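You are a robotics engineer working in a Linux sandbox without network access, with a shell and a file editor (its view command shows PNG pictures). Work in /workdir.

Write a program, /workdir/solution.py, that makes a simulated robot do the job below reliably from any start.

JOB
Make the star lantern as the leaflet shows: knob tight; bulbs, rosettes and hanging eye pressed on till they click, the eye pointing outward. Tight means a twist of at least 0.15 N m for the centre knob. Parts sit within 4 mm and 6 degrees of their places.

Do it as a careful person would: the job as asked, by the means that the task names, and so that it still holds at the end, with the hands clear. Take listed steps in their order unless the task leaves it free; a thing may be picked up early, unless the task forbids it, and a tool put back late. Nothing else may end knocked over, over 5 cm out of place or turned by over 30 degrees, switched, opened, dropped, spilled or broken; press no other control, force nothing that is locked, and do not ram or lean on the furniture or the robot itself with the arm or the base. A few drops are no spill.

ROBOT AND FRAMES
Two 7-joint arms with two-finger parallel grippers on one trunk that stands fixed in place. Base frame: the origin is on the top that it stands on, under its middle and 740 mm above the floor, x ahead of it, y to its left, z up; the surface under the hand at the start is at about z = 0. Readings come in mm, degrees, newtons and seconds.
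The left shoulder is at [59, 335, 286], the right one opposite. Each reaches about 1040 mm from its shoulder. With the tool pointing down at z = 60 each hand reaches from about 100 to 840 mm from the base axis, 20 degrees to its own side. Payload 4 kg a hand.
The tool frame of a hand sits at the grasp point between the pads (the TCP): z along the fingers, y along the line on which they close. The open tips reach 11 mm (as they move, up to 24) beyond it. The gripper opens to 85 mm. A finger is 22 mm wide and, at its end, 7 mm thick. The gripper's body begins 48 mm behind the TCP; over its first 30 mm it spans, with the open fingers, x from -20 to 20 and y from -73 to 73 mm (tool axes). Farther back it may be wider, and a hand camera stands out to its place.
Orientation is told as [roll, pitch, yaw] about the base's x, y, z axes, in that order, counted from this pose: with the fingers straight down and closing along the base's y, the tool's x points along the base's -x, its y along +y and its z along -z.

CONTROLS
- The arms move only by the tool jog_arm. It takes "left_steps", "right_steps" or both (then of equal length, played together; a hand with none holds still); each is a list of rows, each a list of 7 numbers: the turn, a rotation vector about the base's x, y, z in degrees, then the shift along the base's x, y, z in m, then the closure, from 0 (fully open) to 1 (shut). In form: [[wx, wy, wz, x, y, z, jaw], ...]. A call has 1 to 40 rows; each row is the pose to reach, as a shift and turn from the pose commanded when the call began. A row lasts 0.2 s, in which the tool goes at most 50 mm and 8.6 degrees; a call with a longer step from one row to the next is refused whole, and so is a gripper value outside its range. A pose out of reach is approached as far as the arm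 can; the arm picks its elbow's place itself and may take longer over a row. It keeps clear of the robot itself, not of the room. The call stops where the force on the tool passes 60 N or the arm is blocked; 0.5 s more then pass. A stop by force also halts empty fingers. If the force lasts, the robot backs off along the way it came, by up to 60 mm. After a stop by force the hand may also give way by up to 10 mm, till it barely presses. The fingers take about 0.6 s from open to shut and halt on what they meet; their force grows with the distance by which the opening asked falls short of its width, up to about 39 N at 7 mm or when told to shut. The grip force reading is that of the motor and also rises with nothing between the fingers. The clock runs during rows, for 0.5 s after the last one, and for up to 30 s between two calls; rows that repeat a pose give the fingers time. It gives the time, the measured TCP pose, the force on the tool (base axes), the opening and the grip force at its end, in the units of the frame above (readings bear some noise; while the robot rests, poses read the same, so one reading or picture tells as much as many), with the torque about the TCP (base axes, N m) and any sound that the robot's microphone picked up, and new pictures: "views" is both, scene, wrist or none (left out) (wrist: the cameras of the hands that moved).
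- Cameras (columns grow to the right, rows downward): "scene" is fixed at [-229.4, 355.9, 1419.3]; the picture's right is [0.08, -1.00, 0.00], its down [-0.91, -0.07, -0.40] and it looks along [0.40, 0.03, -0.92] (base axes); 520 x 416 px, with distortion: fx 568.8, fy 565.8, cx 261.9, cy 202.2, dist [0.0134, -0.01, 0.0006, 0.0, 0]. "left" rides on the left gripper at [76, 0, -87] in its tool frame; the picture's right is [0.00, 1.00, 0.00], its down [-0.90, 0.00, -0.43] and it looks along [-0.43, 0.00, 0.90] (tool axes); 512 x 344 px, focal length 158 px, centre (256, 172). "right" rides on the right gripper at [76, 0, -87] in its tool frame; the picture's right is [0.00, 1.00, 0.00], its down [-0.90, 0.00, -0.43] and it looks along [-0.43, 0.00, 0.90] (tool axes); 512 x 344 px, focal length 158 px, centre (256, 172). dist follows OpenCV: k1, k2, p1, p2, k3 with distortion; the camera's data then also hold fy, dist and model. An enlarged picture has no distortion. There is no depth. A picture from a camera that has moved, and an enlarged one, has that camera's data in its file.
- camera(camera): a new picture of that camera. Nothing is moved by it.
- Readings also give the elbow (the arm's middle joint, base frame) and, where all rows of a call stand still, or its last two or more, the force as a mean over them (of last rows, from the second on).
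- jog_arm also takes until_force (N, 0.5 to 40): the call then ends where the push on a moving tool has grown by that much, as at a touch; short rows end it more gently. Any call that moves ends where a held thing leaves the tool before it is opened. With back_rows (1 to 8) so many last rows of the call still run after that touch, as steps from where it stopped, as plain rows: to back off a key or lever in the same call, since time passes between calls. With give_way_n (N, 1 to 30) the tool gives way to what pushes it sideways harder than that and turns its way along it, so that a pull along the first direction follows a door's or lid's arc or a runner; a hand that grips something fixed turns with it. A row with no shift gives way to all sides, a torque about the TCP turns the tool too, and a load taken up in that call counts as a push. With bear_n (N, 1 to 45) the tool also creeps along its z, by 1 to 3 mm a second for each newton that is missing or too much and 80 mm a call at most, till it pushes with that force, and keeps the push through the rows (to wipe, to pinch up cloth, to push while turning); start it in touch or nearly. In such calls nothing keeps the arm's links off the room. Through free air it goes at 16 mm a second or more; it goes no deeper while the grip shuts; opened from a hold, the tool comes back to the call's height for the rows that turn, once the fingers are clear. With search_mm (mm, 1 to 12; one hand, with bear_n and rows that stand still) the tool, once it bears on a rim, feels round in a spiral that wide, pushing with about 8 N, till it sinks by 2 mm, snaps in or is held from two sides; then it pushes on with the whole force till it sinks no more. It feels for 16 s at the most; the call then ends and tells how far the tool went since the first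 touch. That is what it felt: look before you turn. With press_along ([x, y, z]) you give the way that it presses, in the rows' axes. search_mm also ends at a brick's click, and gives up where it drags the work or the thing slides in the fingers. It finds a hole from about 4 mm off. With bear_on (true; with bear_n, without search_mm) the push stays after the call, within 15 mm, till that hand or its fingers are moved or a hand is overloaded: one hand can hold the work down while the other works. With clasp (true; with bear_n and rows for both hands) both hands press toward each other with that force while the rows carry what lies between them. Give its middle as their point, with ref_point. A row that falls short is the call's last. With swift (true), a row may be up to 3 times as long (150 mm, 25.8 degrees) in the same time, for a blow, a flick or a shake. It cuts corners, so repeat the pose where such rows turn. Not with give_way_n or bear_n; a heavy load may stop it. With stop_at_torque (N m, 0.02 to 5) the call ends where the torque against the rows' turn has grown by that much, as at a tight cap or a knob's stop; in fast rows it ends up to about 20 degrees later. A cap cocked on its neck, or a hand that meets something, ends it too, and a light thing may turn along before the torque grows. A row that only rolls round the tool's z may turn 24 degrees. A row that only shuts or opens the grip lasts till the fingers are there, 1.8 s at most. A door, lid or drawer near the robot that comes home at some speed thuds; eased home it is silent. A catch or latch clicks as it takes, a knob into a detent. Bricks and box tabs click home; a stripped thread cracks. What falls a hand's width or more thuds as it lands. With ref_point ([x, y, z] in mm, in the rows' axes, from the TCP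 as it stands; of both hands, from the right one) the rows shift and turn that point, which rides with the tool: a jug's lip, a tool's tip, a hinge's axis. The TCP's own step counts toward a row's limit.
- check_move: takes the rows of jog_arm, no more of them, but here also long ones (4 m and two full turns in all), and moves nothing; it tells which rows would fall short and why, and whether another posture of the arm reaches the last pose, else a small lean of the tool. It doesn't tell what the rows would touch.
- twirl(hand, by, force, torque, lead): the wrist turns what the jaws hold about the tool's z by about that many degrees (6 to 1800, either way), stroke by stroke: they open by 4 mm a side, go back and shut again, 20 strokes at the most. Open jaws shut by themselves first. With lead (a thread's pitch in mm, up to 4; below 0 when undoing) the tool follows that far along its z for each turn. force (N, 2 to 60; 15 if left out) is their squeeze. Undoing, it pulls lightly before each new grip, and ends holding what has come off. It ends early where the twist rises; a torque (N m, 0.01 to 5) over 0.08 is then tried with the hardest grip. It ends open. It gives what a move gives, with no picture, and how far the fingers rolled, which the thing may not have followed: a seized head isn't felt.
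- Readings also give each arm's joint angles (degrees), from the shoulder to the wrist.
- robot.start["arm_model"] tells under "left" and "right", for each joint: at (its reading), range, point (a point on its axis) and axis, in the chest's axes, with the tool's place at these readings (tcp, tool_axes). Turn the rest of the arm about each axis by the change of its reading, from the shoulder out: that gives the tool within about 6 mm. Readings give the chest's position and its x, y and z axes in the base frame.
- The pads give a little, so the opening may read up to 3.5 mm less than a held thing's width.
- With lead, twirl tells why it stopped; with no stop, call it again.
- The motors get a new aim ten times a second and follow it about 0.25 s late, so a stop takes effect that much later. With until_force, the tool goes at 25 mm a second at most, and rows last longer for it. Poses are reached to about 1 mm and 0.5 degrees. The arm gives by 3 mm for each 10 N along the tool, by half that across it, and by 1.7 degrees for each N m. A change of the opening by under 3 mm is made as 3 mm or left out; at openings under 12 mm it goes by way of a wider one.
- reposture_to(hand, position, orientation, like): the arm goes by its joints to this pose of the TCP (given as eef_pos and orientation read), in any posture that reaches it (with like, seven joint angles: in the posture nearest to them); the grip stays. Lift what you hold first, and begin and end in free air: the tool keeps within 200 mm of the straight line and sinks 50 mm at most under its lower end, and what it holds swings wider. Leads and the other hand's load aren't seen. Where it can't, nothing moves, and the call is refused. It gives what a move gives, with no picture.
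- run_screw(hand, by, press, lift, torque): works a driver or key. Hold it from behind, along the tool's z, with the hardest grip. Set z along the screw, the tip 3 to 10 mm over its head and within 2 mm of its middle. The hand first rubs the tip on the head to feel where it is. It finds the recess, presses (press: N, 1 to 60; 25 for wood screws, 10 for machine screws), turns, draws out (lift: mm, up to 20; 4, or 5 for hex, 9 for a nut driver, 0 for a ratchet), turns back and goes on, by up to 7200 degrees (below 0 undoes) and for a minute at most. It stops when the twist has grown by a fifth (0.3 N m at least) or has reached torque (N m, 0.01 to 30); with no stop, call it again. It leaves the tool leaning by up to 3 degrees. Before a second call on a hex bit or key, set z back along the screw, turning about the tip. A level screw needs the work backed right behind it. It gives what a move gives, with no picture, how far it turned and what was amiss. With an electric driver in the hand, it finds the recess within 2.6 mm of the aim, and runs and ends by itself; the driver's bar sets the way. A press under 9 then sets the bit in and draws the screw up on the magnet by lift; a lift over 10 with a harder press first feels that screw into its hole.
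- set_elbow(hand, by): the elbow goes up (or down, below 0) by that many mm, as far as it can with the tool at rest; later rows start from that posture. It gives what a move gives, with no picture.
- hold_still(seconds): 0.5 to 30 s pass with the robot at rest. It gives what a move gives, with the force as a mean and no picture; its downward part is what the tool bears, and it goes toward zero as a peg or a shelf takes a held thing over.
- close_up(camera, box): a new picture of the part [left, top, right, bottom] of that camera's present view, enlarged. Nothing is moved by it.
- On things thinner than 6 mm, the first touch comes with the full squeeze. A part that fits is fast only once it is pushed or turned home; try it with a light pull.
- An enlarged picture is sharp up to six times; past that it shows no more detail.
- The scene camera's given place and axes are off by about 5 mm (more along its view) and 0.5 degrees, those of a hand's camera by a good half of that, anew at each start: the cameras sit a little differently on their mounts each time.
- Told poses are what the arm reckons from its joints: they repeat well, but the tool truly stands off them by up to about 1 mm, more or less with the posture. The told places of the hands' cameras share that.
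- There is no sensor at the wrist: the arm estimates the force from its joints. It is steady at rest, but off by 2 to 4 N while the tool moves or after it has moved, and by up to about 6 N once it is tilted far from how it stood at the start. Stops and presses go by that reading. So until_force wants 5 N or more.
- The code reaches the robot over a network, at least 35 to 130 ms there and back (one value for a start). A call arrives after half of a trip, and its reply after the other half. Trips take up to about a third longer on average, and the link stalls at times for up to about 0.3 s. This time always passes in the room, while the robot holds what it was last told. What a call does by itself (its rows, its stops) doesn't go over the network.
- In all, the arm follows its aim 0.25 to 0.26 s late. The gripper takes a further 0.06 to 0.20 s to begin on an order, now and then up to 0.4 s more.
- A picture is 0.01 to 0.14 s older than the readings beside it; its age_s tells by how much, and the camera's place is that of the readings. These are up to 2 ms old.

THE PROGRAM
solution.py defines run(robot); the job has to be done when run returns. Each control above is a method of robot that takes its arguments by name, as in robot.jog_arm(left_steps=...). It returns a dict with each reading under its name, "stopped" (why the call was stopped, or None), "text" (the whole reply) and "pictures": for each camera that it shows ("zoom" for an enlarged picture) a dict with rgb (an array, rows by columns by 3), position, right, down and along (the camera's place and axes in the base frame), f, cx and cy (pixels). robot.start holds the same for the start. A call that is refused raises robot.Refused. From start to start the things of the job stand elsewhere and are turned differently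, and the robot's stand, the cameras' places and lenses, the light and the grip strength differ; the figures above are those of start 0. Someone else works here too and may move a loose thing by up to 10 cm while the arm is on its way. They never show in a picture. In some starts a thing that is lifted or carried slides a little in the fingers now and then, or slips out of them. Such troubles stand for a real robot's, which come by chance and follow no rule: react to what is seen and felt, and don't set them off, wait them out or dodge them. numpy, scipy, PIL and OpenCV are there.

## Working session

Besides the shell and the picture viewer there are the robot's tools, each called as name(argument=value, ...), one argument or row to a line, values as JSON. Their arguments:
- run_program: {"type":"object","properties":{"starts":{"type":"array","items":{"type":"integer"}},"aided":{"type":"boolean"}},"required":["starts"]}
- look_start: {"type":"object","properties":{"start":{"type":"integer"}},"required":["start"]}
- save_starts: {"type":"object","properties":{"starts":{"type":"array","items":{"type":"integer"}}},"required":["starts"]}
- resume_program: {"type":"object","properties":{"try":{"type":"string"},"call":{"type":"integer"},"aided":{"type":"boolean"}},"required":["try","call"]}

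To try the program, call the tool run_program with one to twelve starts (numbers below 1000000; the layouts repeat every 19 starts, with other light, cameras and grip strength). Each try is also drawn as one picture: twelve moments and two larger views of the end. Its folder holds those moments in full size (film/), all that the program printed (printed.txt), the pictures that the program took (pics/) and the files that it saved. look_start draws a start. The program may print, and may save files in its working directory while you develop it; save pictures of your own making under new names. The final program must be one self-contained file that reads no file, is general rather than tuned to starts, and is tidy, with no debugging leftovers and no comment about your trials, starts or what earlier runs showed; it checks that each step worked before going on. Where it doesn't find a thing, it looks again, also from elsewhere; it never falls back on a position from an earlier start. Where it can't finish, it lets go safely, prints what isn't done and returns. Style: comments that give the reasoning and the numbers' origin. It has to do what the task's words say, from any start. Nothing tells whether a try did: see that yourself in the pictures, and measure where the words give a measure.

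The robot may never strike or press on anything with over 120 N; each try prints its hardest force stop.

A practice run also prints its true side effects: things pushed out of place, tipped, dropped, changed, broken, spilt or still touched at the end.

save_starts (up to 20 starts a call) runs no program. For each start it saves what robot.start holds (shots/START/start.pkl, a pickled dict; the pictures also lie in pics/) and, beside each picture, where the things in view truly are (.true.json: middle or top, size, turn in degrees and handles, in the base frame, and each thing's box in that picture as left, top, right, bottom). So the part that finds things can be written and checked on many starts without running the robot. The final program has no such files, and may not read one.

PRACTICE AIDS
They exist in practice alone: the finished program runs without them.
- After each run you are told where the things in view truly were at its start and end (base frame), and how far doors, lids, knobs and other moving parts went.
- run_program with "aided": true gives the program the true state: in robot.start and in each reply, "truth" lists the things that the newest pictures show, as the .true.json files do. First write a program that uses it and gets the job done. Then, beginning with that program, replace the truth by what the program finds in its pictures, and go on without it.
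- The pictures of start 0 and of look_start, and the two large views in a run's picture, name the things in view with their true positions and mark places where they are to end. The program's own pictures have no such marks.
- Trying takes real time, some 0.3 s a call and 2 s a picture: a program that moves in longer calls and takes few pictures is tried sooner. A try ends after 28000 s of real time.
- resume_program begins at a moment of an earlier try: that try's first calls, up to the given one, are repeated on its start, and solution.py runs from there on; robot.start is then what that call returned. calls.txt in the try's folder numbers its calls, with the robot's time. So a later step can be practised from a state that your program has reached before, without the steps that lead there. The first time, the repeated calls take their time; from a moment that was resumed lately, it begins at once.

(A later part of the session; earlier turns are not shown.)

run_program(
  starts=[112,113,114,115,116,117,118,119,120,121,122,123],
  aided=true,
)

```text
start 112: the program ran to its end; ended at 2463 s after 1475 calls; force stops 0; side effects: none; picture: runs/022_start112/film.png
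truly, at the start (base frame, mm): yellow star point middle [164.0, 185.0, 11.0], turned -157.0 degrees; red star point middle [520.0, 207.0, 11.0], turned -90.0 degrees; green star point middle [486.0, 365.0, 11.0], turned 89.0 degrees; green star point middle [363.0, 208.0, 11.0], turned -102.0 degrees; red star point middle [364.0, 364.0, 11.0], turned 42.0 degrees; centre flower middle [565.0, -275.0, 7.0], turned -90.0 degrees; fairy bulb middle [417.0, -358.0, 9.0], turned -152.0 degrees; fairy bulb middle [556.0, -412.0, 9.0], turned 99.0 degrees; fairy bulb middle [240.0, -470.0, 9.0], turned -14.0 degrees; fairy bulb middle [419.0, -307.0, 9.0], turned -153.0 degrees; fairy bulb middle [199.0, -170.0, 9.0], turned -49.0 degrees; white rosette middle [628.0, -393.0, 11.0], turned -130.0 degrees; white rosette middle [267.0, -249.0, 11.0], turned 81.0 degrees; white rosette middle [420.0, -246.0, 11.0], turned 32.0 degrees; white rosette middle [462.0, -454.0, 11.0], turned 110.0 degrees; white rosette middle [171.0, -331.0, 11.0], turned 115.0 degrees
truly, at the end (base frame, mm): yellow star point middle [492.0, -51.0, 18.0], turned 3.0 degrees; red star point middle [433.0, 22.0, 18.0], turned 74.0 degrees; green star point middle [345.0, -11.0, 18.0], turned 145.0 degrees; green star point middle [349.0, -106.0, 18.0], turned -141.0 degrees; red star point middle [441.0, -130.0, 18.0], turned -69.0 degrees; centre flower middle [411.0, -55.0, 23.0], turned 26.0 degrees; fairy bulb middle [471.0, -52.0, 26.0], turned -32.0 degrees; fairy bulb middle [365.0, -93.0, 26.0], turned -41.0 degrees; fairy bulb middle [427.0, 2.0, 26.0], turned 86.0 degrees; fairy bulb middle [433.0, -111.0, 26.0], turned 127.0 degrees; fairy bulb middle [361.0, -23.0, 26.0],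 turned 88.0 degrees; white rosette middle [359.0, 81.0, 19.0], turned -170.0 degrees; white rosette middle [374.0, -197.0, 19.0], turned 73.0 degrees; white rosette middle [525.0, 37.0, 19.0], turned -65.0 degrees; white rosette middle [534.0, -135.0, 19.0], turned 151.0 degrees; white rosette middle [266.0, -64.0, 19.0], turned 94.0 degrees

start 113: the program ran to its end; ended at 2323 s after 1389 calls; force stops 0; side effects: none; picture: runs/022_start113/film.png
truly, at the start (base frame, mm): yellow star point middle [148.0, 597.0, 11.0], turned 157.0 degrees; red star point middle [616.0, 619.0, 11.0], turned 95.0 degrees; green star point middle [476.0, 630.0, 11.0], turned -124.0 degrees; green star point middle [398.0, 482.0, 11.0], turned 162.0 degrees; red star point middle [316.0, 650.0, 11.0], turned -90.0 degrees; centre flower middle [642.0, -157.0, 7.0], turned 162.0 degrees; fairy bulb middle [176.0, 54.0, 9.0], turned -169.0 degrees; fairy bulb middle [452.0, -42.0, 9.0], turned -145.0 degrees; fairy bulb middle [641.0, 56.0, 9.0], turned 21.0 degrees; fairy bulb middle [474.0, -146.0, 9.0], turned 172.0 degrees; fairy bulb middle [402.0, 33.0, 9.0], turned 11.0 degrees; white rosette middle [574.0, -47.0, 11.0], turned 52.0 degrees; white rosette middle [264.0, -113.0, 11.0], turned -91.0 degrees; white rosette middle [216.0, -12.0, 11.0], turned 89.0 degrees; white rosette middle [468.0, 52.0, 11.0], turned -165.0 degrees; white rosette middle [584.0, 23.0, 11.0], turned -170.0 degrees
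truly, at the end (base frame, mm): yellow star point middle [465.0, 250.0, 18.0], turned -19.0 degrees; red star point middle [387.0, 197.0, 18.0], turned -90.0 degrees; green star point middle [311.0, 253.0, 18.0], turned -164.0 degrees; green star point middle [342.0, 343.0, 18.0], turned 124.0 degrees; red star point middle [437.0, 341.0, 18.0], turned 53.0 degrees; centre flower middle [388.0, 277.0, 23.0], turned 147.0 degrees; fairy bulb middle [331.0, 259.0, 26.0], turned -46.0 degrees; fairy bulb middle [445.0, 257.0, 26.0], turned -124.0 degrees; fairy bulb middle [354.0, 326.0, 26.0], turned -113.0 degrees; fairy bulb middle [424.0, 325.0, 26.0], turned -142.0 degrees; fairy bulb middle [387.0, 217.0, 26.0], turned -92.0 degrees; white rosette middle [390.0, 423.0, 19.0], turned 15.0 degrees; white rosette middle [301.0, 160.0, 19.0], turned -82.0 degrees; white rosette middle [250.0, 324.0, 19.0], turned -18.0 degrees; white rosette middle [528.0, 320.0, 19.0], turned -102.0 degrees; white rosette middle [473.0, 158.0, 19.0], turned 27.0 degrees

start 114: the program ran to its end; ended at 2135 s after 1329 calls; force stops 0; side effects: none; picture: runs/022_start114/film.png
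truly, at the start (base frame, mm): yellow star point middle [160.0, 596.0, 11.0], turned 123.0 degrees; red star point middle [568.0, 645.0, 11.0], turned -14.0 degrees; green star point middle [462.0, 764.0, 11.0], turned -10.0 degrees; green star point middle [385.0, 603.0, 11.0], turned -57.0 degrees; red star point middle [256.0, 752.0, 11.0], turned 161.0 degrees; centre flower middle [584.0, 117.0, 7.0], turned -88.0 degrees; fairy bulb middle [110.0, 127.0, 9.0], turned 109.0 degrees; fairy bulb middle [370.0, -64.0, 9.0], turned 78.0 degrees; fairy bulb middle [510.0, 167.0, 9.0], turned 125.0 degrees; fairy bulb middle [201.0, 178.0, 9.0], turned -122.0 degrees; fairy bulb middle [619.0, -81.0, 9.0], turned 15.0 degrees; white rosette middle [663.0, -23.0, 11.0], turned 117.0 degrees; white rosette middle [702.0, 42.0, 11.0], turned -178.0 degrees; white rosette middle [149.0, -5.0, 11.0], turned 4.0 degrees; white rosette middle [431.0, -31.0, 11.0], turned 28.0 degrees; white rosette middle [504.0, 77.0, 11.0], turned -70.0 degrees
truly, at the end (base frame, mm): yellow star point middle [472.0, 353.0, 18.0], turned -3.0 degrees; red star point middle [420.0, 432.0, 18.0], turned 69.0 degrees; green star point middle [324.0, 313.0, 18.0], turned -147.0 degrees; green star point middle [328.0, 407.0, 18.0], turned 141.0 degrees; red star point middle [412.0, 279.0, 18.0], turned -74.0 degrees; centre flower middle [391.0, 357.0, 23.0], turned 16.0 degrees; fairy bulb middle [412.0, 413.0, 26.0], turned 69.0 degrees; fairy bulb middle [344.0, 394.0, 26.0], turned 155.0 degrees; fairy bulb middle [451.0, 354.0, 26.0], turned -108.0 degrees; fairy bulb middle [407.0, 299.0, 26.0], turned -4.0 degrees; fairy bulb middle [341.0, 324.0, 26.0], turned 56.0 degrees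; white rosette middle [340.0, 220.0, 19.0], turned -139.0 degrees; white rosette middle [352.0, 498.0, 19.0], turned -12.0 degrees; white rosette middle [245.0, 363.0, 19.0], turned -116.0 degrees; white rosette middle [513.0, 438.0, 19.0], turned 75.0 degrees; white rosette middle [506.0, 266.0, 19.0], turned -50.0 degrees

start 115: the program ran to its end; ended at 2106 s after 1247 calls; force stops 0; side effects: none; picture: runs/022_start115/film.png
truly, at the start (base frame, mm): yellow star point middle [146.0, 133.0, 11.0], turned -61.0 degrees; red star point middle [660.0, 274.0, 11.0], turned 82.0 degrees; green star point middle [536.0, 346.0, 11.0], turned -78.0 degrees; green star point middle [310.0, 217.0, 11.0], turned -102.0 degrees; red star point middle [374.0, 350.0, 11.0], turned -171.0 degrees; centre flower middle [442.0, -271.0, 7.0], turned 83.0 degrees; fairy bulb middle [164.0, -69.0, 9.0], turned 117.0 degrees; fairy bulb middle [475.0, -375.0, 9.0], turned 91.0 degrees; fairy bulb middle [245.0, -426.0, 9.0], turned 110.0 degrees; fairy bulb middle [131.0, -141.0, 9.0], turned 141.0 degrees; fairy bulb middle [399.0, -354.0, 9.0], turned 177.0 degrees; white rosette middle [183.0, -281.0, 11.0], turned 83.0 degrees; white rosette middle [459.0, -460.0, 11.0], turned -10.0 degrees; white rosette middle [259.0, -278.0, 11.0], turned -92.0 degrees; white rosette middle [609.0, -291.0, 11.0], turned 78.0 degrees; white rosette middle [390.0, -420.0, 11.0], turned -13.0 degrees
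truly, at the end (base frame, mm): yellow star point middle [481.0, -71.0, 18.0], turned -3.0 degrees; red star point middle [423.0, -144.0, 18.0], turned -73.0 degrees; green star point middle [333.0, -111.0, 18.0], turned -147.0 degrees; green star point middle [337.0, -17.0, 18.0], turned 143.0 degrees; red star point middle [430.0, 8.0, 18.0], turned 68.0 degrees; centre flower middle [400.0, -67.0, 23.0], turned -130.0 degrees; fairy bulb middle [350.0, -100.0, 26.0], turned -39.0 degrees; fairy bulb middle [421.0, -11.0, 26.0], turned 158.0 degrees; fairy bulb middle [460.0, -70.0, 26.0], turned -5.0 degrees; fairy bulb middle [353.0, -29.0, 26.0], turned -119.0 degrees; fairy bulb middle [416.0, -125.0, 26.0], turned 178.0 degrees; white rosette middle [254.0, -60.0, 19.0], turned 102.0 degrees; white rosette middle [514.0, -158.0, 19.0], turned 39.0 degrees; white rosette middle [348.0, -203.0, 19.0], turned -102.0 degrees; white rosette middle [362.0, 74.0, 19.0], turned -149.0 degrees; white rosette middle [522.0, 13.0, 19.0], turned 85.0 degrees

start 116: the program ran to its end; ended at 2084 s after 1278 calls; force stops 0; side effects: none; picture: runs/022_start116/film.png
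truly, at the start (base frame, mm): yellow star point middle [212.0, 167.0, 11.0], turned -95.0 degrees; red star point middle [470.0, 161.0, 11.0], turned -76.0 degrees; green star point middle [470.0, 322.0, 11.0], turned 0.0 degrees; green star point middle [370.0, 158.0, 11.0], turned -90.0 degrees; red star point middle [330.0, 302.0, 11.0], turned -108.0 degrees; centre flower middle [477.0, -316.0, 7.0], turned -101.0 degrees; fairy bulb middle [381.0, -461.0, 9.0], turned 162.0 degrees; fairy bulb middle [435.0, -412.0, 9.0], turned -115.0 degrees; fairy bulb middle [218.0, -314.0, 9.0], turned 144.0 degrees; fairy bulb middle [531.0, -412.0, 9.0], turned 52.0 degrees; white rosette middle [377.0, -516.0, 11.0], turned -41.0 degrees; white rosette middle [392.0, -307.0, 11.0], turned 152.0 degrees; white rosette middle [154.0, -430.0, 11.0], turned 136.0 degrees; white rosette middle [447.0, -500.0, 11.0], turned 138.0 degrees; white rosette middle [638.0, -440.0, 11.0], turned 39.0 degrees; centre knob middle [147.0, -324.0, 10.0], turned 107.0 degrees
truly, at the end (base frame, mm): yellow star point middle [425.0, -90.0, 18.0], turned 0.0 degrees; red star point middle [370.0, -13.0, 19.0], turned 71.0 degrees; green star point middle [277.0, -136.0, 18.0], turned -146.0 degrees; green star point middle [279.0, -41.0, 18.0], turned 143.0 degrees; red star point middle [368.0, -166.0, 18.0], turned -73.0 degrees; centre flower middle [344.0, -89.0, 23.0], turned 59.0 degrees; fairy bulb middle [296.0, -54.0, 26.0], turned -66.0 degrees; fairy bulb middle [362.0, -147.0, 26.0], turned -56.0 degrees; fairy bulb middle [295.0, -124.0, 26.0], turned 109.0 degrees; fairy bulb middle [404.0, -90.0, 26.0], turned 80.0 degrees; fairy bulb middle [363.0, -33.0, 26.0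], turned 85.0 degrees; white rosette middle [463.0, -5.0, 19.0], turned 25.0 degrees; white rosette middle [300.0, 50.0, 19.0], turned -143.0 degrees; white rosette middle [198.0, -88.0, 19.0], turned 46.0 degrees; white rosette middle [461.0, -177.0, 19.0], turned -171.0 degrees; white rosette middle [297.0, -228.0, 19.0], turned 143.0 degrees

start 117: the program ran to its end; ended at 2296 s after 1592 calls; force stops 0; side effects: none; picture: runs/022_start117/film.png
truly, at the start (base frame, mm): yellow star point middle [115.0, 677.0, 11.0], turned 145.0 degrees; red star point middle [495.0, 733.0, 11.0], turned -88.0 degrees; green star point middle [539.0, 893.0, 11.0], turned 29.0 degrees; green star point middle [382.0, 699.0, 11.0], turned -93.0 degrees; red star point middle [326.0, 862.0, 11.0], turned -84.0 degrees; centre flower middle [471.0, 239.0, 7.0], turned -112.0 degrees; fairy bulb middle [192.0, 377.0, 9.0], turned 61.0 degrees; fairy bulb middle [196.0, 267.0, 9.0], turned 126.0 degrees; fairy bulb middle [668.0, 184.0, 9.0], turned 66.0 degrees; fairy bulb middle [273.0, 248.0, 9.0], turned 55.0 degrees; fairy bulb middle [568.0, 90.0, 9.0], turned 75.0 degrees; white rosette middle [273.0, 128.0, 11.0], turned 35.0 degrees; white rosette middle [379.0, 258.0, 11.0], turned 2.0 degrees; white rosette middle [474.0, 24.0, 11.0], turned 107.0 degrees; white rosette middle [410.0, 39.0, 11.0], turned -71.0 degrees; white rosette middle [414.0, 130.0, 11.0], turned 40.0 degrees
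truly, at the end (base frame, mm): yellow star point middle [474.0, 460.0, 18.0], turned 0.0 degrees; red star point middle [418.0, 536.0, 18.0], turned 72.0 degrees; green star point middle [328.0, 413.0, 18.0], turned -144.0 degrees; green star point middle [328.0, 507.0, 18.0], turned 144.0 degrees; red star point middle [418.0, 383.0, 18.0], turned -72.0 degrees; centre flower middle [393.0, 460.0, 23.0], turned -90.0 degrees; fairy bulb middle [412.0, 517.0, 26.0], turned 21.0 degrees; fairy bulb middle [345.0, 424.0, 26.0], turned -144.0 degrees; fairy bulb middle [345.0, 495.0, 26.0], turned -60.0 degrees; fairy bulb middle [412.0, 403.0, 26.0], turned 3.0 degrees; fairy bulb middle [453.0, 460.0, 26.0], turned -77.0 degrees; white rosette middle [247.0, 459.0, 19.0], turned -157.0 degrees; white rosette middle [348.0, 321.0, 19.0], turned 14.0 degrees; white rosette middle [348.0, 599.0, 19.0], turned 113.0 degrees; white rosette middle [511.0, 374.0, 19.0], turned -11.0 degrees; white rosette middle [511.0, 546.0, 19.0], turned 106.0 degrees

start 118: the program ran to its end; ended at 2563 s after 1623 calls; force stops 0; side effects: none; picture: runs/022_start118/film.png
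truly, at the start (base frame, mm): yellow star point middle [239.0, 222.0, 11.0], turned -79.0 degrees; red star point middle [500.0, 211.0, 11.0], turned -95.0 degrees; green star point middle [626.0, 291.0, 11.0], turned -93.0 degrees; green star point middle [405.0, 214.0, 11.0], turned -90.0 degrees; red star point middle [353.0, 355.0, 11.0], turned -77.0 degrees; centre flower middle [565.0, -275.0, 7.0], turned -90.0 degrees; fairy bulb middle [481.0, -218.0, 9.0], turned -173.0 degrees; fairy bulb middle [503.0, -286.0, 9.0], turned -94.0 degrees; fairy bulb middle [386.0, -492.0, 9.0], turned -131.0 degrees; fairy bulb middle [263.0, -486.0, 9.0], turned 75.0 degrees; fairy bulb middle [672.0, -329.0, 9.0], turned -150.0 degrees; white rosette middle [407.0, -292.0, 11.0], turned 121.0 degrees; white rosette middle [117.0, -237.0, 11.0], turned -80.0 degrees; white rosette middle [172.0, -390.0, 11.0], turned 166.0 degrees; white rosette middle [481.0, -357.0, 11.0], turned 133.0 degrees; white rosette middle [571.0, -461.0, 11.0], turned 40.0 degrees
truly, at the end (base frame, mm): yellow star point middle [476.0, -17.0, 18.0], turned 1.0 degrees; red star point middle [420.0, -95.0, 18.0], turned -72.0 degrees; green star point middle [330.0, -66.0, 18.0], turned -144.0 degrees; green star point middle [329.0, 28.0, 19.0], turned 146.0 degrees; red star point middle [419.0, 59.0, 19.0], turned 73.0 degrees; centre flower middle [396.0, -19.0, 23.0], turned 95.0 degrees; fairy bulb middle [415.0, -75.0, 26.0], turned 3.0 degrees; fairy bulb middle [346.0, 16.0, 26.0], turned 146.0 degrees; fairy bulb middle [347.0, -54.0, 26.0], turned 142.0 degrees; fairy bulb middle [455.0, -17.0, 26.0], turned -172.0 degrees; white rosette middle [249.0, -21.0, 19.0],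 turned 138.0 degrees; white rosette middle [352.0, -158.0, 19.0], turned -87.0 degrees; white rosette middle [512.0, 69.0, 19.0], turned -66.0 degrees; white rosette middle [515.0, -102.0, 19.0], turned 82.0 degrees; centre knob middle [395.0, -18.0, 39.0], turned 2.0 degrees; hanging eye middle [572.0, -15.0, 16.0], turned -88.0 degrees

start 119: the program ran to its end; ended at 2620 s after 1603 calls; force stops 0; side effects: none; picture: runs/022_start119/film.png
truly, at the start (base frame, mm): yellow star point middle [123.0, 178.0, 11.0], turned 42.0 degrees; red star point middle [523.0, 219.0, 11.0], turned -92.0 degrees; green star point middle [447.0, 371.0, 11.0], turned 31.0 degrees; green star point middle [372.0, 199.0, 11.0], turned -95.0 degrees; red star point middle [225.0, 362.0, 11.0], turned 179.0 degrees; centre flower middle [581.0, -281.0, 7.0], turned -84.0 degrees; fairy bulb middle [267.0, -350.0, 9.0], turned 163.0 degrees; fairy bulb middle [216.0, -446.0, 9.0], turned 147.0 degrees; fairy bulb middle [660.0, -481.0, 9.0], turned 57.0 degrees; fairy bulb middle [356.0, -481.0, 8.0], turned -66.0 degrees; fairy bulb middle [439.0, -468.0, 9.0], turned -75.0 degrees; white rosette middle [461.0, -305.0, 11.0], turned -80.0 degrees; white rosette middle [457.0, -232.0, 11.0], turned -128.0 degrees; white rosette middle [446.0, -399.0, 11.0], turned -116.0 degrees; white rosette middle [737.0, -348.0, 11.0], turned 170.0 degrees; white rosette middle [184.0, -271.0, 11.0], turned -124.0 degrees
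truly, at the end (base frame, mm): yellow star point middle [472.0, -52.0, 18.0], turned -2.0 degrees; red star point middle [412.0, -127.0, 18.0], turned -75.0 degrees; green star point middle [327.0, 1.0, 18.0], turned 142.0 degrees; green star point middle [324.0, -94.0, 18.0], turned -146.0 degrees; red star point middle [419.0, 27.0, 18.0], turned 70.0 degrees; centre flower middle [390.0, -49.0, 23.0], turned 87.0 degrees; fairy bulb middle [407.0, -106.0, 26.0], turned -58.0 degrees; fairy bulb middle [451.0, -51.0, 26.0], turned 26.0 degrees; fairy bulb middle [341.0, -83.0, 26.0], turned 21.0 degrees; fairy bulb middle [411.0, 8.0, 26.0], turned 72.0 degrees; white rosette middle [506.0, -138.0, 19.0], turned -122.0 degrees; white rosette middle [511.0, 33.0, 19.0], turned -67.0 degrees; white rosette middle [341.0, -186.0, 19.0], turned -33.0 degrees; centre knob middle [391.0, -49.0, 39.0], turned -9.0 degrees; hanging eye middle [567.0, -54.0, 16.0], turned -92.0 degrees; green cake cup middle [270.0, -555.0, 19.0], turned -90.0 degrees

start 120: the program ran to its end; ended at 3053 s after 2060 calls; force stops 0; side effects: none; picture: runs/022_start120/film.png
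truly, at the start (base frame, mm): yellow star point middle [187.0, 157.0, 11.0], turned 101.0 degrees; red star point middle [458.0, 152.0, 11.0], turned -82.0 degrees; green star point middle [519.0, 327.0, 11.0], turned 31.0 degrees; green star point middle [333.0, 178.0, 11.0], turned -92.0 degrees; red star point middle [203.0, 325.0, 11.0], turned 159.0 degrees; centre flower middle [478.0, -313.0, 7.0], turned -60.0 degrees; fairy bulb middle [371.0, -329.0, 9.0], turned 97.0 degrees; fairy bulb middle [343.0, -413.0, 9.0], turned 157.0 degrees; fairy bulb middle [121.0, -211.0, 9.0], turned 89.0 degrees; fairy bulb middle [580.0, -453.0, 9.0], turned 31.0 degrees; fairy bulb middle [234.0, -435.0, 9.0], turned 91.0 degrees; white rosette middle [155.0, -300.0, 11.0], turned -140.0 degrees; white rosette middle [612.0, -374.0, 11.0], turned -20.0 degrees; white rosette middle [143.0, -538.0, 11.0], turned 146.0 degrees; white rosette middle [664.0, -452.0, 11.0], turned -98.0 degrees; white rosette middle [414.0, -441.0, 11.0], turned -139.0 degrees
truly, at the end (base frame, mm): yellow star point middle [423.0, -88.0, 18.0], turned 1.0 degrees; red star point middle [367.0, -164.0, 18.0], turned -73.0 degrees; green star point middle [278.0, -134.0, 18.0], turned -144.0 degrees; green star point middle [279.0, -39.0, 18.0], turned 143.0 degrees; red star point middle [369.0, -12.0, 18.0], turned 71.0 degrees; centre flower middle [343.0, -88.0, 23.0], turned 90.0 degrees; fairy bulb middle [403.0, -88.0, 26.0], turned 140.0 degrees; fairy bulb middle [362.0, -31.0, 26.0], turned -10.0 degrees; fairy bulb middle [294.0, -123.0, 26.0], turned -90.0 degrees; fairy bulb middle [361.0, -145.0, 26.0], turned -73.0 degrees; fairy bulb middle [295.0, -52.0, 26.0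], turned 82.0 degrees; white rosette middle [197.0, -86.0, 19.0], turned 141.0 degrees; white rosette middle [297.0, -226.0, 19.0], turned 60.0 degrees; white rosette middle [460.0, -175.0, 19.0], turned -25.0 degrees; white rosette middle [299.0, 51.0, 19.0], turned 30.0 degrees; white rosette middle [462.0, -3.0, 19.0], turned -22.0 degrees

start 121: the program ran to its end; ended at 2568 s after 1624 calls; force stops 0; side effects: none; picture: runs/022_start121/film.png
truly, at the start (base frame, mm): yellow star point middle [181.0, 244.0, 11.0], turned -107.0 degrees; red star point middle [547.0, 241.0, 11.0], turned 6.0 degrees; green star point middle [607.0, 375.0, 11.0], turned -82.0 degrees; green star point middle [386.0, 206.0, 11.0], turned -80.0 degrees; red star point middle [406.0, 352.0, 11.0], turned -80.0 degrees; centre flower middle [551.0, -245.0, 7.0], turned -94.0 degrees; fairy bulb middle [197.0, -417.0, 9.0], turned 77.0 degrees; fairy bulb middle [694.0, -279.0, 9.0], turned -110.0 degrees; fairy bulb middle [174.0, -37.0, 9.0], turned -14.0 degrees; fairy bulb middle [432.0, -353.0, 9.0], turned -103.0 degrees; fairy bulb middle [380.0, -413.0, 9.0], turned 74.0 degrees; white rosette middle [149.0, -282.0, 11.0], turned 179.0 degrees; white rosette middle [571.0, -363.0, 11.0], turned -32.0 degrees; white rosette middle [444.0, -479.0, 11.0], turned -124.0 degrees; white rosette middle [434.0, -253.0, 11.0], turned 137.0 degrees; white rosette middle [482.0, -412.0, 11.0], turned 20.0 degrees
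truly, at the end (base frame, mm): yellow star point middle [451.0, -62.0, 18.0], turned 0.0 degrees; red star point middle [396.0, -139.0, 18.0], turned -71.0 degrees; green star point middle [306.0, -112.0, 18.0], turned -141.0 degrees; green star point middle [305.0, -16.0, 18.0], turned 144.0 degrees; red star point middle [394.0, 14.0, 18.0], turned 72.0 degrees; centre flower middle [371.0, -63.0, 23.0], turned -98.0 degrees; fairy bulb middle [321.0, -28.0, 26.0], turned 25.0 degrees; fairy bulb middle [390.0, -119.0, 26.0], turned 19.0 degrees; fairy bulb middle [430.0, -61.0, 26.0], turned 0.0 degrees; fairy bulb middle [388.0, -5.0, 26.0], turned 27.0 degrees; fairy bulb middle [323.0, -99.0, 26.0], turned 21.0 degrees; white rosette middle [328.0, -202.0, 19.0], turned 69.0 degrees; white rosette middle [490.0, -146.0, 19.0], turned -7.0 degrees; white rosette middle [224.0, -65.0, 19.0], turned -8.0 degrees; white rosette middle [323.0, 76.0, 19.0], turned 175.0 degrees; white rosette middle [487.0, 25.0, 19.0], turned 128.0 degrees

start 122: the program ran to its end; ended at 2875 s after 1848 calls; force stops 0; side effects: none; picture: runs/022_start122/film.png
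truly, at the start (base frame, mm): yellow star point middle [158.0, 523.0, 11.0], turned 176.0 degrees; red star point middle [510.0, 504.0, 11.0], turned -83.0 degrees; green star point middle [560.0, 662.0, 11.0], turned 17.0 degrees; green star point middle [405.0, 509.0, 11.0], turned -85.0 degrees; red star point middle [291.0, 652.0, 11.0], turned 89.0 degrees; centre flower middle [509.0, 17.0, 7.0], turned 104.0 degrees; fairy bulb middle [247.0, 78.0, 9.0], turned -141.0 degrees; fairy bulb middle [401.0, 43.0, 9.0], turned 96.0 degrees; fairy bulb middle [173.0, -171.0, 9.0], turned 164.0 degrees; fairy bulb middle [582.0, -95.0, 9.0], turned -179.0 degrees; fairy bulb middle [243.0, -13.0, 9.0], turned -156.0 degrees; white rosette middle [142.0, 0.0, 11.0], turned -155.0 degrees; white rosette middle [258.0, -101.0, 11.0], turned -79.0 degrees; white rosette middle [515.0, -79.0, 11.0], turned 160.0 degrees; white rosette middle [630.0, -15.0, 11.0], turned -180.0 degrees; white rosette middle [585.0, -135.0, 11.0], turned -23.0 degrees
truly, at the end (base frame, mm): yellow star point middle [476.0, 260.0, 18.0], turned 0.0 degrees; red star point middle [421.0, 184.0, 18.0], turned -71.0 degrees; green star point middle [330.0, 307.0, 18.0], turned 144.0 degrees; green star point middle [331.0, 212.0, 18.0], turned -143.0 degrees; red star point middle [421.0, 337.0, 18.0], turned 72.0 degrees; centre flower middle [396.0, 260.0, 23.0], turned 162.0 degrees; fairy bulb middle [347.0, 295.0, 26.0], turned -6.0 degrees; fairy bulb middle [456.0, 260.0, 26.0], turned -29.0 degrees; fairy bulb middle [415.0, 203.0, 26.0], turned -71.0 degrees; fairy bulb middle [414.0, 317.0, 26.0], turned 22.0 degrees; fairy bulb middle [348.0, 224.0, 26.0], turned -129.0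 degrees; white rosette middle [350.0, 398.0, 19.0], turned -161.0 degrees; white rosette middle [514.0, 346.0, 19.0], turned -150.0 degrees; white rosette middle [514.0, 174.0, 19.0], turned -79.0 degrees; white rosette middle [351.0, 121.0, 19.0], turned 20.0 degrees; centre knob middle [407.0, 227.0, 32.0], turned 9.0 degrees

start 123: the program ran to its end; ended at 1960 s after 1207 calls; force stops 0; side effects: none; picture: runs/022_start123/film.png
truly, at the start (base frame, mm): yellow star point middle [275.0, 198.0, 11.0], turned 165.0 degrees; red star point middle [598.0, 228.0, 11.0], turned -2.0 degrees; green star point middle [562.0, 360.0, 11.0], turned -42.0 degrees; green star point middle [407.0, 200.0, 11.0], turned -85.0 degrees; red star point middle [283.0, 392.0, 11.0], turned 7.0 degrees; centre flower middle [696.0, -350.0, 7.0], turned -70.0 degrees; fairy bulb middle [450.0, -347.0, 9.0], turned -2.0 degrees; fairy bulb middle [191.0, -371.0, 9.0], turned -23.0 degrees; fairy bulb middle [218.0, -428.0, 9.0], turned -135.0 degrees; fairy bulb middle [279.0, -462.0, 9.0], turned 47.0 degrees; fairy bulb middle [180.0, -165.0, 9.0], turned -101.0 degrees; white rosette middle [443.0, -274.0, 11.0], turned -158.0 degrees; white rosette middle [526.0, -463.0, 11.0], turned -124.0 degrees; white rosette middle [541.0, -332.0, 11.0], turned 173.0 degrees; white rosette middle [388.0, -420.0, 11.0], turned -7.0 degrees; white rosette middle [457.0, -415.0, 11.0], turned 118.0 degrees
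truly, at the end (base frame, mm): yellow star point middle [468.0, -58.0, 18.0], turned -10.0 degrees; red star point middle [428.0, 27.0, 19.0], turned 61.0 degrees; green star point middle [334.0, 14.0, 18.0], turned 134.0 degrees; green star point middle [316.0, -79.0, 18.0], turned -154.0 degrees; red star point middle [400.0, -124.0, 18.0], turned -82.0 degrees; centre flower middle [389.0, -44.0, 23.0], turned 15.0 degrees; fairy bulb middle [449.0, -55.0, 26.0], turned -40.0 degrees; fairy bulb middle [398.0, -104.0, 26.0], turned -66.0 degrees; fairy bulb middle [335.0, -70.0, 26.0], turned -153.0 degrees; fairy bulb middle [418.0, 9.0, 26.0], turned 107.0 degrees; fairy bulb middle [348.0, -1.0, 26.0], turned 135.0 degrees; white rosette middle [246.0, -19.0, 19.0], turned -93.0 degrees; white rosette middle [321.0, -173.0, 19.0], turned -80.0 degrees; white rosette middle [369.0, 100.0, 19.0], turned -135.0 degrees; white rosette middle [491.0, -149.0, 19.0], turned 39.0 degrees; white rosette middle [521.0, 19.0, 19.0], turned 176.0 degrees
```

```bash
cd /workdir; for s in $(seq 112 123); do f=runs/022_start$s/log.txt; echo "$s drops $(grep -c DROP $f) snaps $(grep -c snap $f) $(grep RESULT $f | awk '{printf "%s:%s%s ", substr($2,1,4), ($(NF-1)=="ok"?"":"GAVEUP"), $NF}') | $(tail -1 $f | cut -c1-90)"; done; cat runs/022_start1*/log.txt | grep SAY | sed 's/.*c[0-9]\+ //' | sed 's/.*: //' | sort | uniq -c
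```

```text
112 drops 6 snaps 10 knob:250 rose:209 rose:67 eye:GAVEUP240  | END 18 c1474 t2463 frame [409.  -53.6] 3.2 cpu 174 elbow 303.0
113 drops 8 snaps 11 gree:133 bulb:120 flow:151 knob:127 rose:106 rose:110 eye:122  | END 18 c1389 t2323 frame [386.6 278.5] -19.1 cpu 170 elbow 269.0
114 drops 6 snaps 11 red:92 gree:89 bulb:140 bulb:193 knob:101 rose:166  | END 18 c1328 t2135 frame [388.7 357. ] -2.6 cpu 145 elbow 394.9
115 drops 5 snaps 11 gree:113 bulb:112 bulb:145 rose:68 eye:102  | END 18 c1246 t2106 frame [397.8 -68.4] -2.6 cpu 143 elbow 284.0
116 drops 7 snaps 11 gree:102 gree:112 flow:150 knob:174 rose:137 eye:65  | END 18 c1277 t2084 frame [342.9 -88.6] -0.8 cpu 131 elbow 390.9
117 drops 7 snaps 11 bulb:162 bulb:100 flow:155 knob:GAVEUP434 rose:59 rose:68  | END 18 c1592 t2296 frame [390.9 459.3] 0.4 cpu 160 elbow 297.9
118 drops 8 snaps 11 gree:109 bulb:144 bulb:140 bulb:199 flow:91 knob:162 rose:133 rose:99  | END 18 c1621 t2563 frame [393.7 -18.7] 0.9 cpu 185 elbow 385.9
119 drops 7 snaps 11 gree:99 gree:107 bulb:156 knob:159 rose:153 rose:127 eye:238  | END 18 c1603 t2620 frame [390.2 -47.9] -2.2 cpu 200 elbow 270.1
120 drops 7 snaps 10 red:88 knob:GAVEUP364 rose:142 rose:175 rose:79 eye:GAVEUP359  | END 18 c2053 t3053 frame [343.6 -87.3] -0.6 cpu 265 elbow 327.0
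121 drops 7 snaps 11 red:92 bulb:149 flow:159 knob:182 rose:90 eye:121  | END 18 c1624 t2568 frame [369.6 -61.7] 0.9 cpu 204 elbow 361.9
122 drops 9 snaps 11 yell:108 red:87 gree:111 bulb:127 flow:88 knob:GAVEUP451 rose:96 rose:161 eye:133  | END 18 c1842 t2875 frame [393.4 259.1] 0.2 cpu 247 elbow 329.0
123 drops 5 snaps 11 gree:170 bulb:124 knob:138 eye:101  | END 18 c1207 t1960 frame [387.1 -42.2] -10.3 cpu 121 elbow 351.0
      1 it has been moved
      4 it isn't in sight
     87 it slipped in the fingers
      1 no grip suits it
      3 the arm couldn't reach
     11 the fingers didn't get hold of it
```

```bash
cd /workdir; ls runs | tail -30; wc -l src/*; W=160 ./seg 022_start117 11 "SAY|plan|ANYWAY|DROP|RESULT|slide|locate"
```

```text
019_start17
019_start18
019_start2
019_start4
019_start5
020_start18
021_start100
021_start101
021_start102
021_start103
021_start104
021_start105
021_start106
021_start107
021_start108
021_start109
021_start110
021_start111
022_start112
022_start113
022_start114
022_start115
022_start116
022_start117
022_start118
022_start119
022_start120
022_start121
022_start122
022_start123
    26 src/a_head.py
    72 src/b_geom.py
   121 src/c_shapes.py
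   342 src/d_view.py
   222 src/e_hand.py
   119 src/f_table.py
   267 src/g_parts.py
   179 src/h_plan.py
   326 src/i_work.py
   320 src/j_job.py
  1994 total
 p0879 locate [137.8 65.7] 0.98 [135.5 58.6]
 plan 1.58 right RELAY0 [460. 200.] | lean 0 str 0.00 intr 0.00 | lean 0 str 0.00 intr 0.00
 p0901 locate [460. 200.] 0.98 [459.1 200. ]
 plan 0.28 left direct | lean 0 str 0.00 intr 0.00 | lean 0 str 0.10 intr 0.00
 DROP knob [ 7.3 -11.8 69.1]
 SAY c919 knob: it slipped in the fingers
 p0926 locate [402.8 448.6] 0.00 [382.7 468.5]
 p0931 locate [402.8 448.6] 0.00 [413.7 476.8]
 p0937 locate [560. 905.] 0.00 [585.1 913.1]
 p0942 locate [560. 905.] 0.00 [585.4 926.2]
 p0948 locate [379.5 674.4] 0.00 [359.4 694.3]
 p0953 locate [379.5 674.4] 0.00 [374.8 704.3]
 p0965 locate [416.2 -65.8] 0.28 [429.7 -71.2]
 p0974 ANYWAY 0.00 [429.7 -71.2 9.5] [437.9 -49.8 22. ] tilt 92 head -118 low 8.5
 p0980 locate [416.2 -65.8] 0.33 [411.6 -47.6]
 p0990 ANYWAY 0.00 [411.6 -47.6 9.5] [439.3 -52.6 20. ] tilt 96 head -177 low 6.5
 p1041 locate [250.6 -64.6] 0.28 [259.2 -46.5]
 p1049 ANYWAY 0.27 [259.2 -46.5 9.5] [269.6 -53.7 13.6] tilt 114 head -20 low 0.7
 p1055 locate [250.6 -64.6] 0.31 [251.3 -63.3]
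 p1073 ANYWAY 0.00 [251.3 -63.3 9.5] [278.9 -59.3 15.2] tilt 94 head 167 low 1.7
 SAY c1123 knob: it isn't in sight
 p1178 locate [264.5 -75.1] 0.28 [282.2 -62.2]
 p1186 ANYWAY 0.00 [282.2 -62.2 9.5] [268.7 -51.9 15.6] tilt 96 head 62 low 2.0
 p1186 locate [259.4 -48.1] 0.28 [262.4 -65.3]
 p1194 ANYWAY 0.00 [262.4 -65.3 9.5] [258.2 -56.5 8. ] tilt 66 head -135 low -8.2
 p1200 locate [264.5 -75.1] 0.32 [272.7 -75.4]
 p1218 ANYWAY 0.00 [272.7 -75.4 9.5] [277.7 -60.3 11.2] tilt 93 head 13 low -2.3
 p1226 locate [515.4 -38.7] 0.27 [523.2 -48.4]
 p1235 ANYWAY 0.00 [523.2 -48.4 9.5] [519.5 -53.4 13.3] tilt 64 head -106 low -2.9
 p1241 locate [515.4 -38.7] 0.32 [491.3 -49.9]
 p1252 ANYWAY 0.00 [491.3 -49.9 9.5] [516.9 -47.1 18.2] tilt 77 head 68 low 3.0
 SAY c1298 knob: it isn't in sight
 RESULT knob GAVEUP 434
```

```bash
cd /workdir; cat src/j_job.py
```

```text
# ---------------------------------------------------------------------------------------------
# The job
# ---------------------------------------------------------------------------------------------

# The knob sinks by 1 mm a turn, and meets the flower after six.
THREAD = 6 * 360


class Job(Workplace):
    def __init__(self, robot):
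        super().__init__(robot)
        # The seat of the part in work, once that part has been let go of there.
        self.placed = None
        self.knob_turned = 0.0
        self.slid = np.zeros(3)

    def take(self, kind, plan):
        hand, pinch = plan.hand, plan.pinch
        self.travel(hand, shift(z=30) @ plan.start @ plan.grip, pinch.width + SPREAD)
        view = self.single_out(kind, hand.look(kind.middle(plan.start), kind.size + 30))
        pose = self.measure_lying(view, kind, plan.start)
        if pose is None and kind not in self.upset:
            raise Setback("it has been moved")
        pose = plan.start if pose is None else pose
        goal = pose @ plan.grip
        hand.move(shift(z=22) @ goal, rest=1)
        down = hand.descend(goal, 5)
        if down:
            hand.open_to(0)
        # The pads give, so the opening reads up to 3.5 mm less than the part's width. To be laid
        # down again, the part needn't be held just where it was meant to be.
        least, most = (pinch.width - 4.5, pinch.width + 1.5) if plan.direct else (4, pinch.width + SPREAD - 1)
        if not (down and least < hand.width < most):
            hand.open_to(pinch.width + SPREAD)
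            hand.shunned.append(goal)
            self.mislay(kind, kind.middle(pose))
            raise Setback("the fingers didn't get hold of it")
        # The fingers push it to their middle.
        held = inverse(hand.pose) @ pose
        self.load = Load(hand, kind, pinch, hand.width, shift(y=-(held @ kind.jaws(pinch))[1, 3]) @ held)
        self.check_move(hand.rise())
        self.measure_load(kind.solid)

    def measure_load(self, shape):
        """Measures how the part sits in the fingers; if it isn't as it was, it is sought further round."""
        hand, kind, pinch = self.load.hand, self.load.kind, self.load.pinch
        view = hand.look(kind.middle(self.load.pose), kind.size + 25)
        pivot = hand.pose @ shift(z=tip_reach(pinch.width) - pinch.depth)
        for spread, reaches, enough in (((2, 1, 0.5, 0.5, 2, 3), (4, 2, 1.2, 1), 0.4),
                                        ((5, 1, 2, 0.5, 10, 3), (9, 6, 4, 2, 1.2, 1), 0.6)):
            pose, share = fit_pose(view, shape, self.load.pose, pivot, spread, reaches)
            if share > enough:
                self.load.held = inverse(hand.pose) @ pose
                return

    def let_go(self):
        hand, pinch, self.load = self.load.hand, self.load.pinch, None
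        hand.open_to(pinch.width + SPREAD)
        hand.rise()

    def put_down(self, spot):
        hand, kind = self.load.hand, self.load.kind
        goal = spot @ inverse(self.load.held)
        self.travel(hand, shift(z=12) @ goal)
        hand.move(shift(z=-3) @ goal, step=2, until_force=6)
        self.loose[kind][:1] = [kind.middle(spot)]
        self.let_go()

    def offset_from(self, seat):
        return (inverse(self.frame @ seat) @ self.load.pose)[:3, 3]

    def height_over(self, seat):
        return self.offset_from(seat)[2]

    def insert(self, seat):
        """Brings the load over its socket, post or peg and lowers it till it rests."""
        hand, kind = self.load.hand, self.load.kind

        def tool(height):
            return self.frame @ shift(z=height) @ seat @ inverse(self.load.held)

        for _ in range(3):
            self.travel(hand, tool(kind.mouth + 20))
            if not self.fit_frame(self.look_past_load(hand)):
                self.find_frame([hand])
                continue
            self.measure_load(kind.before(self.lantern_bodies(self.load.pose)))
            self.check_move(hand.move(tool(kind.mouth + 4), step=8, rest=1))
            hand.clicked = False
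            hand.move(tool(kind.rest - 3), step=1.5, until_force=6)
            # Feeling round for the hole drags the frame along if the part is already in it.
            for _ in range(2):
                if self.height_over(seat) > kind.rest + 3 and not self.load.slipped:
                    hand.press(7, rows=2, search_mm=4)
            # A part that slips once it has found the hole falls the rest of the way by itself.
            if (self.height_over(seat) < (kind.mouth - 2 if self.load.slipped else kind.rest + 3.5)
                    and length(self.offset_from(seat)[:2]) < 5):
                return
            self.check_load()
        raise Setback("it wouldn't go on")

    def press_home(self, seat):
        """Presses ever harder till it clicks, or till the part slides in the fingers."""
        hand = self.load.hand
        for force in (14, 19, 24, 29):
            if not (hand.clicked or self.load.slipped) and self.height_over(seat) > -2.5:
                hand.press(force)

    def start_thread(self):
        """The knob only perches on the post till the thread has taken, so it is turned before it is let go."""
        self.knob_turned = 0.0
        if not self.load.slipped:
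            self.load.hand.press(5, rows=2)
            self.knob_turned = self.load.hand.twirl(240)

    def place(self, kind, seat):
        """Finds a part and sets it on its seat, by way of free spots if it lies awkwardly."""
        for _ in range(8):
            pose = self.find(kind)
            if self.lies_free(kind, pose):
                plan = choose_plan(self.table, self.hands, kind, pose, levelled(self.frame), seat)
            else:
                plan = rescue_plan(self.table, self.hands, kind, pose)
            seat = inverse(levelled(self.frame)) @ plan.goal if plan.direct else seat
            if self.make_room(kind, plan):
                continue
            self.take(kind, plan)
            if plan.direct:
                self.insert(seat)
                if kind.clicks:
                    self.press_home(seat)
                if kind is CENTRE_KNOB:
                    self.start_thread()
                self.let_go()
                self.placed = seat
                return
            self.put_down(plan.goal)
        raise Setback("no grip suits it")

    def come_over(self, tools, opening):
        """Brings a hand over the easiest of these tool poses on the frame. Gives the hand and that pose."""
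        costs = [effort(self.table, hand, self.frame @ tools, hand_balls(opening)) + lean_of(tools) / 40
                 + 0.3 * hand.parked for hand in self.hands]
        hand, tool = self.hands[np.argmin(np.min(costs, 1))], tools[np.argmin(np.min(costs, 0))]
        self.travel(hand, self.frame @ shift(z=35) @ tool, opening)
        if not self.fit_frame(hand.look()):
            self.find_frame(self.hands)
            raise Setback("the frame has moved")
        hand.move(self.frame @ shift(z=20) @ tool, step=8, rest=1)
        return hand, self.frame @ tool

    def grip_centre(self, width):
        """Shuts a hand on the post or the knob. Gives the hand, its pose, and whether it holds such a thing."""
        # The finger tips stay 3.5 mm over the flower, and the knob sinks between them as it turns.
        hand, tool = self.come_over(np.array([tool_at((0, 0, 33.5 + tip_reach(width)), yaw)
                                              for yaw in range(0, 360, 15)]), width + SPREAD)
        down = hand.descend(tool, 3)
        if down:
            hand.open_to(0)
        return hand, tool, down and abs(hand.width - width) < 4

    def make_room(self, kind, plan):
        """Slides the frame away from a part that lies too close to it for the fingers. True if it did."""
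        tight = (self.table.intrusion(plan.start @ plan.grip, hand_balls(plan.pinch.width + SPREAD)) > 0.6
                 or any(hand.shunned for hand in self.hands))
        slide = freeing_slide(self.table, self.frame, kind, plan.start, self.slid) if tight else None
        if slide is None:
            return False
        width = CENTRE_KNOB.pinches[0].width if CENTRE_KNOB in dict(self.mounted) else POST_WIDTH
        hand, tool, holds = self.grip_centre(width)
        if holds:
            hand.move(shift(*slide) @ tool, step=4, rest=1, until_force=15)
            self.frame = shift(*(hand.pose - tool)[:2, 3]) @ self.frame
        self.slid += slide
        hand.open_to(width + SPREAD)
        hand.rise()
        self.find_frame(self.hands)
        for hand in self.hands:
            hand.shunned.clear()
        return True

    def press_on_top(self, kind, seat):
        """Presses with the shut finger tips, for a part that hasn't clicked yet. False if it isn't there."""
        top = [0, 0, kind.corners[:, 2].max()]
        hand, tool = self.come_over(np.array([seat @ tool_at(top, yaw, lean) @ shift(z=-tip_reach(0))
                                              for lean in (0, 20, -20) for yaw in range(0, 360, 30)]), 0.01)
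        hand.clicked = False
        touched = hand.move(shift(z=-5) @ tool, step=1.5, until_force=6)["stopped"]
        there = touched and hand.pose[2, 3] < tool[2, 3] + kind.rest + 3.5
        for force in (20, 28, 36, 44):
            if there and not hand.clicked:
                hand.press(force)
        hand.rise()
        if there and not hand.clicked:
            print(f"{kind.name}: pressed on with 44 N, but no click was heard")
        return there

    def is_tight(self, hand, home, opening):
        """Turns the knob on while pressing the frame on the table; True if the twist stops the hand.

        The reading of the twist is good to 0.06 N m, hence 0.22 for the 0.15 that is asked.
        """
        hand.open_to(0)
        hand.press(10, rows=2)
        stopped = hand.move(hand.aim @ turn(z=40), swing=2, bear_n=10, stop_at_torque=0.22)["stopped"]
        self.knob_turned += abs(heading(inverse(home) @ hand.pose))
        hand.open_to(opening)
        hand.move(home, rest=1)
        return bool(stopped) and "torque" in stopped

    def screw_tight(self, kind):
        """Runs the knob down its thread and tightens it. False if it isn't on the post."""
        opening = kind.pinches[0].width + SPREAD
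        hand, home, there = self.grip_centre(kind.pinches[0].width)
        tight = False
        for _ in range(24 if there else 0):
            # Twirling doesn't hold the frame down, so it ends short of the flower. It goes three
            # strokes at a time: over more the hand drifts off the knob.
            angle = min(470, THREAD - 90 - self.knob_turned)
            if angle > 30:
                self.knob_turned += hand.twirl(angle)
                stopped = hand.reply["stopped"]
                hand.set_opening(opening)
                hand.move(home, rest=1)
                if not stopped:
                    continue
            # A twist that comes much too soon, or only once, is a snag.
            tight = all(self.is_tight(hand, home, opening) for _ in range(2)) and self.knob_turned > 0.7 * THREAD
            if tight:
                break
        hand.open_to(opening)
        hand.rise()
        if there:
            # The twist may have turned the frame.
            self.find_frame(self.hands)
            if not tight:
                raise Setback("it wouldn't get tight")
        return there

    def lies_on_seat(self, hand, kind, seat):
        """Whether a part that is only laid on lies as it should, seen by the hand that has let go of it."""
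        if not self.fit_frame(hand.look()):
            self.find_frame(self.hands)
            hand = self.go_over((self.frame @ seat)[:3, 3], 150, self.hands)
            self.fit_frame(hand.look())
        due = self.frame @ seat
        view = hand.look(kind.middle(due), kind.size + 25)
        shape = kind.before(self.lantern_bodies(due))
        pose, share = fit_pose(view, shape, due, due, (1, 1, 2, 2, 2, 3), (4, 2, 1.2, 1))
        off = inverse(due) @ pose
        return share > 0.4 and length(off[:3, 3]) < 3.5 and length(rotation_vector(off)) < 4.5

    def mount(self, kind, seat):
        if self.placed is None:
            self.place(kind, seat)
        seat, hand = self.placed, min(self.hands, key=lambda hand: hand.parked)
        if kind is CENTRE_KNOB:
            there = self.screw_tight(kind)
        elif kind.clicks:
            there = hand.clicked or self.press_on_top(kind, seat)
        else:
            there = self.lies_on_seat(hand, kind, seat)
        self.placed = None
        if not there:
            self.mislay(kind, kind.middle(self.frame @ seat))
            raise Setback("it isn't on its seat")
        self.mounted.append((kind, seat))
        del self.loose[kind][:1]
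        for hand in self.hands:
            hand.shunned.clear()
        self.restack()

    def recover(self):
        """After a setback: lays down what is still held, and notes where to look for what isn't."""
        if not self.load:
            return
        hand, kind, pinch = self.load.hand, self.load.kind, self.load.pinch
        # Fingers that have lost their load take a moment to shut.
        hand.play([hand.aim] * 3)
        if self.load.slipped:
            self.mislay(kind, kind.middle(self.load.pose))
            self.load.width = hand.width
            hand.shunned.clear()
        if hand.width < 3:
            self.load = None
            return
        grips = inverse(self.load.held)[None]
        spots, costs = resting_places(self.table, hand, kind, pinch, grips, self.load.pose[:3, 3])
        self.put_down(spots[costs.argmin()])

    def persist(self, what, step, *arguments):
        """Tries the step until it works; False if it doesn't."""
        for _ in range(8):
            try:
                self.recover()
                step(*arguments)
                return True
            except (Setback, self.robot.Refused) as setback:
                print(f"{what}: {setback}")
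        return False

    def prepare(self):
        self.first_survey()
        self.find_frame(self.hands, range(0, 360, 6))
        for hand in sorted(self.hands, key=lambda hand: hand.parked):
            self.calibrate(hand)

    def build(self):
        if self.persist("frame", self.prepare):
            for kind, seat in STEPS[len(self.mounted):]:
                if not self.persist(kind.name, self.mount, kind, seat):
                    break
        for hand in sorted(self.hands, key=lambda hand: hand.parked):
            self.persist("hands clear", self.park, hand)
        if len(self.mounted) < len(STEPS):
            print("Not done:", ", ".join(kind.name for kind, _ in STEPS[len(self.mounted):]))


def run(robot):
    Job(robot).build()
```

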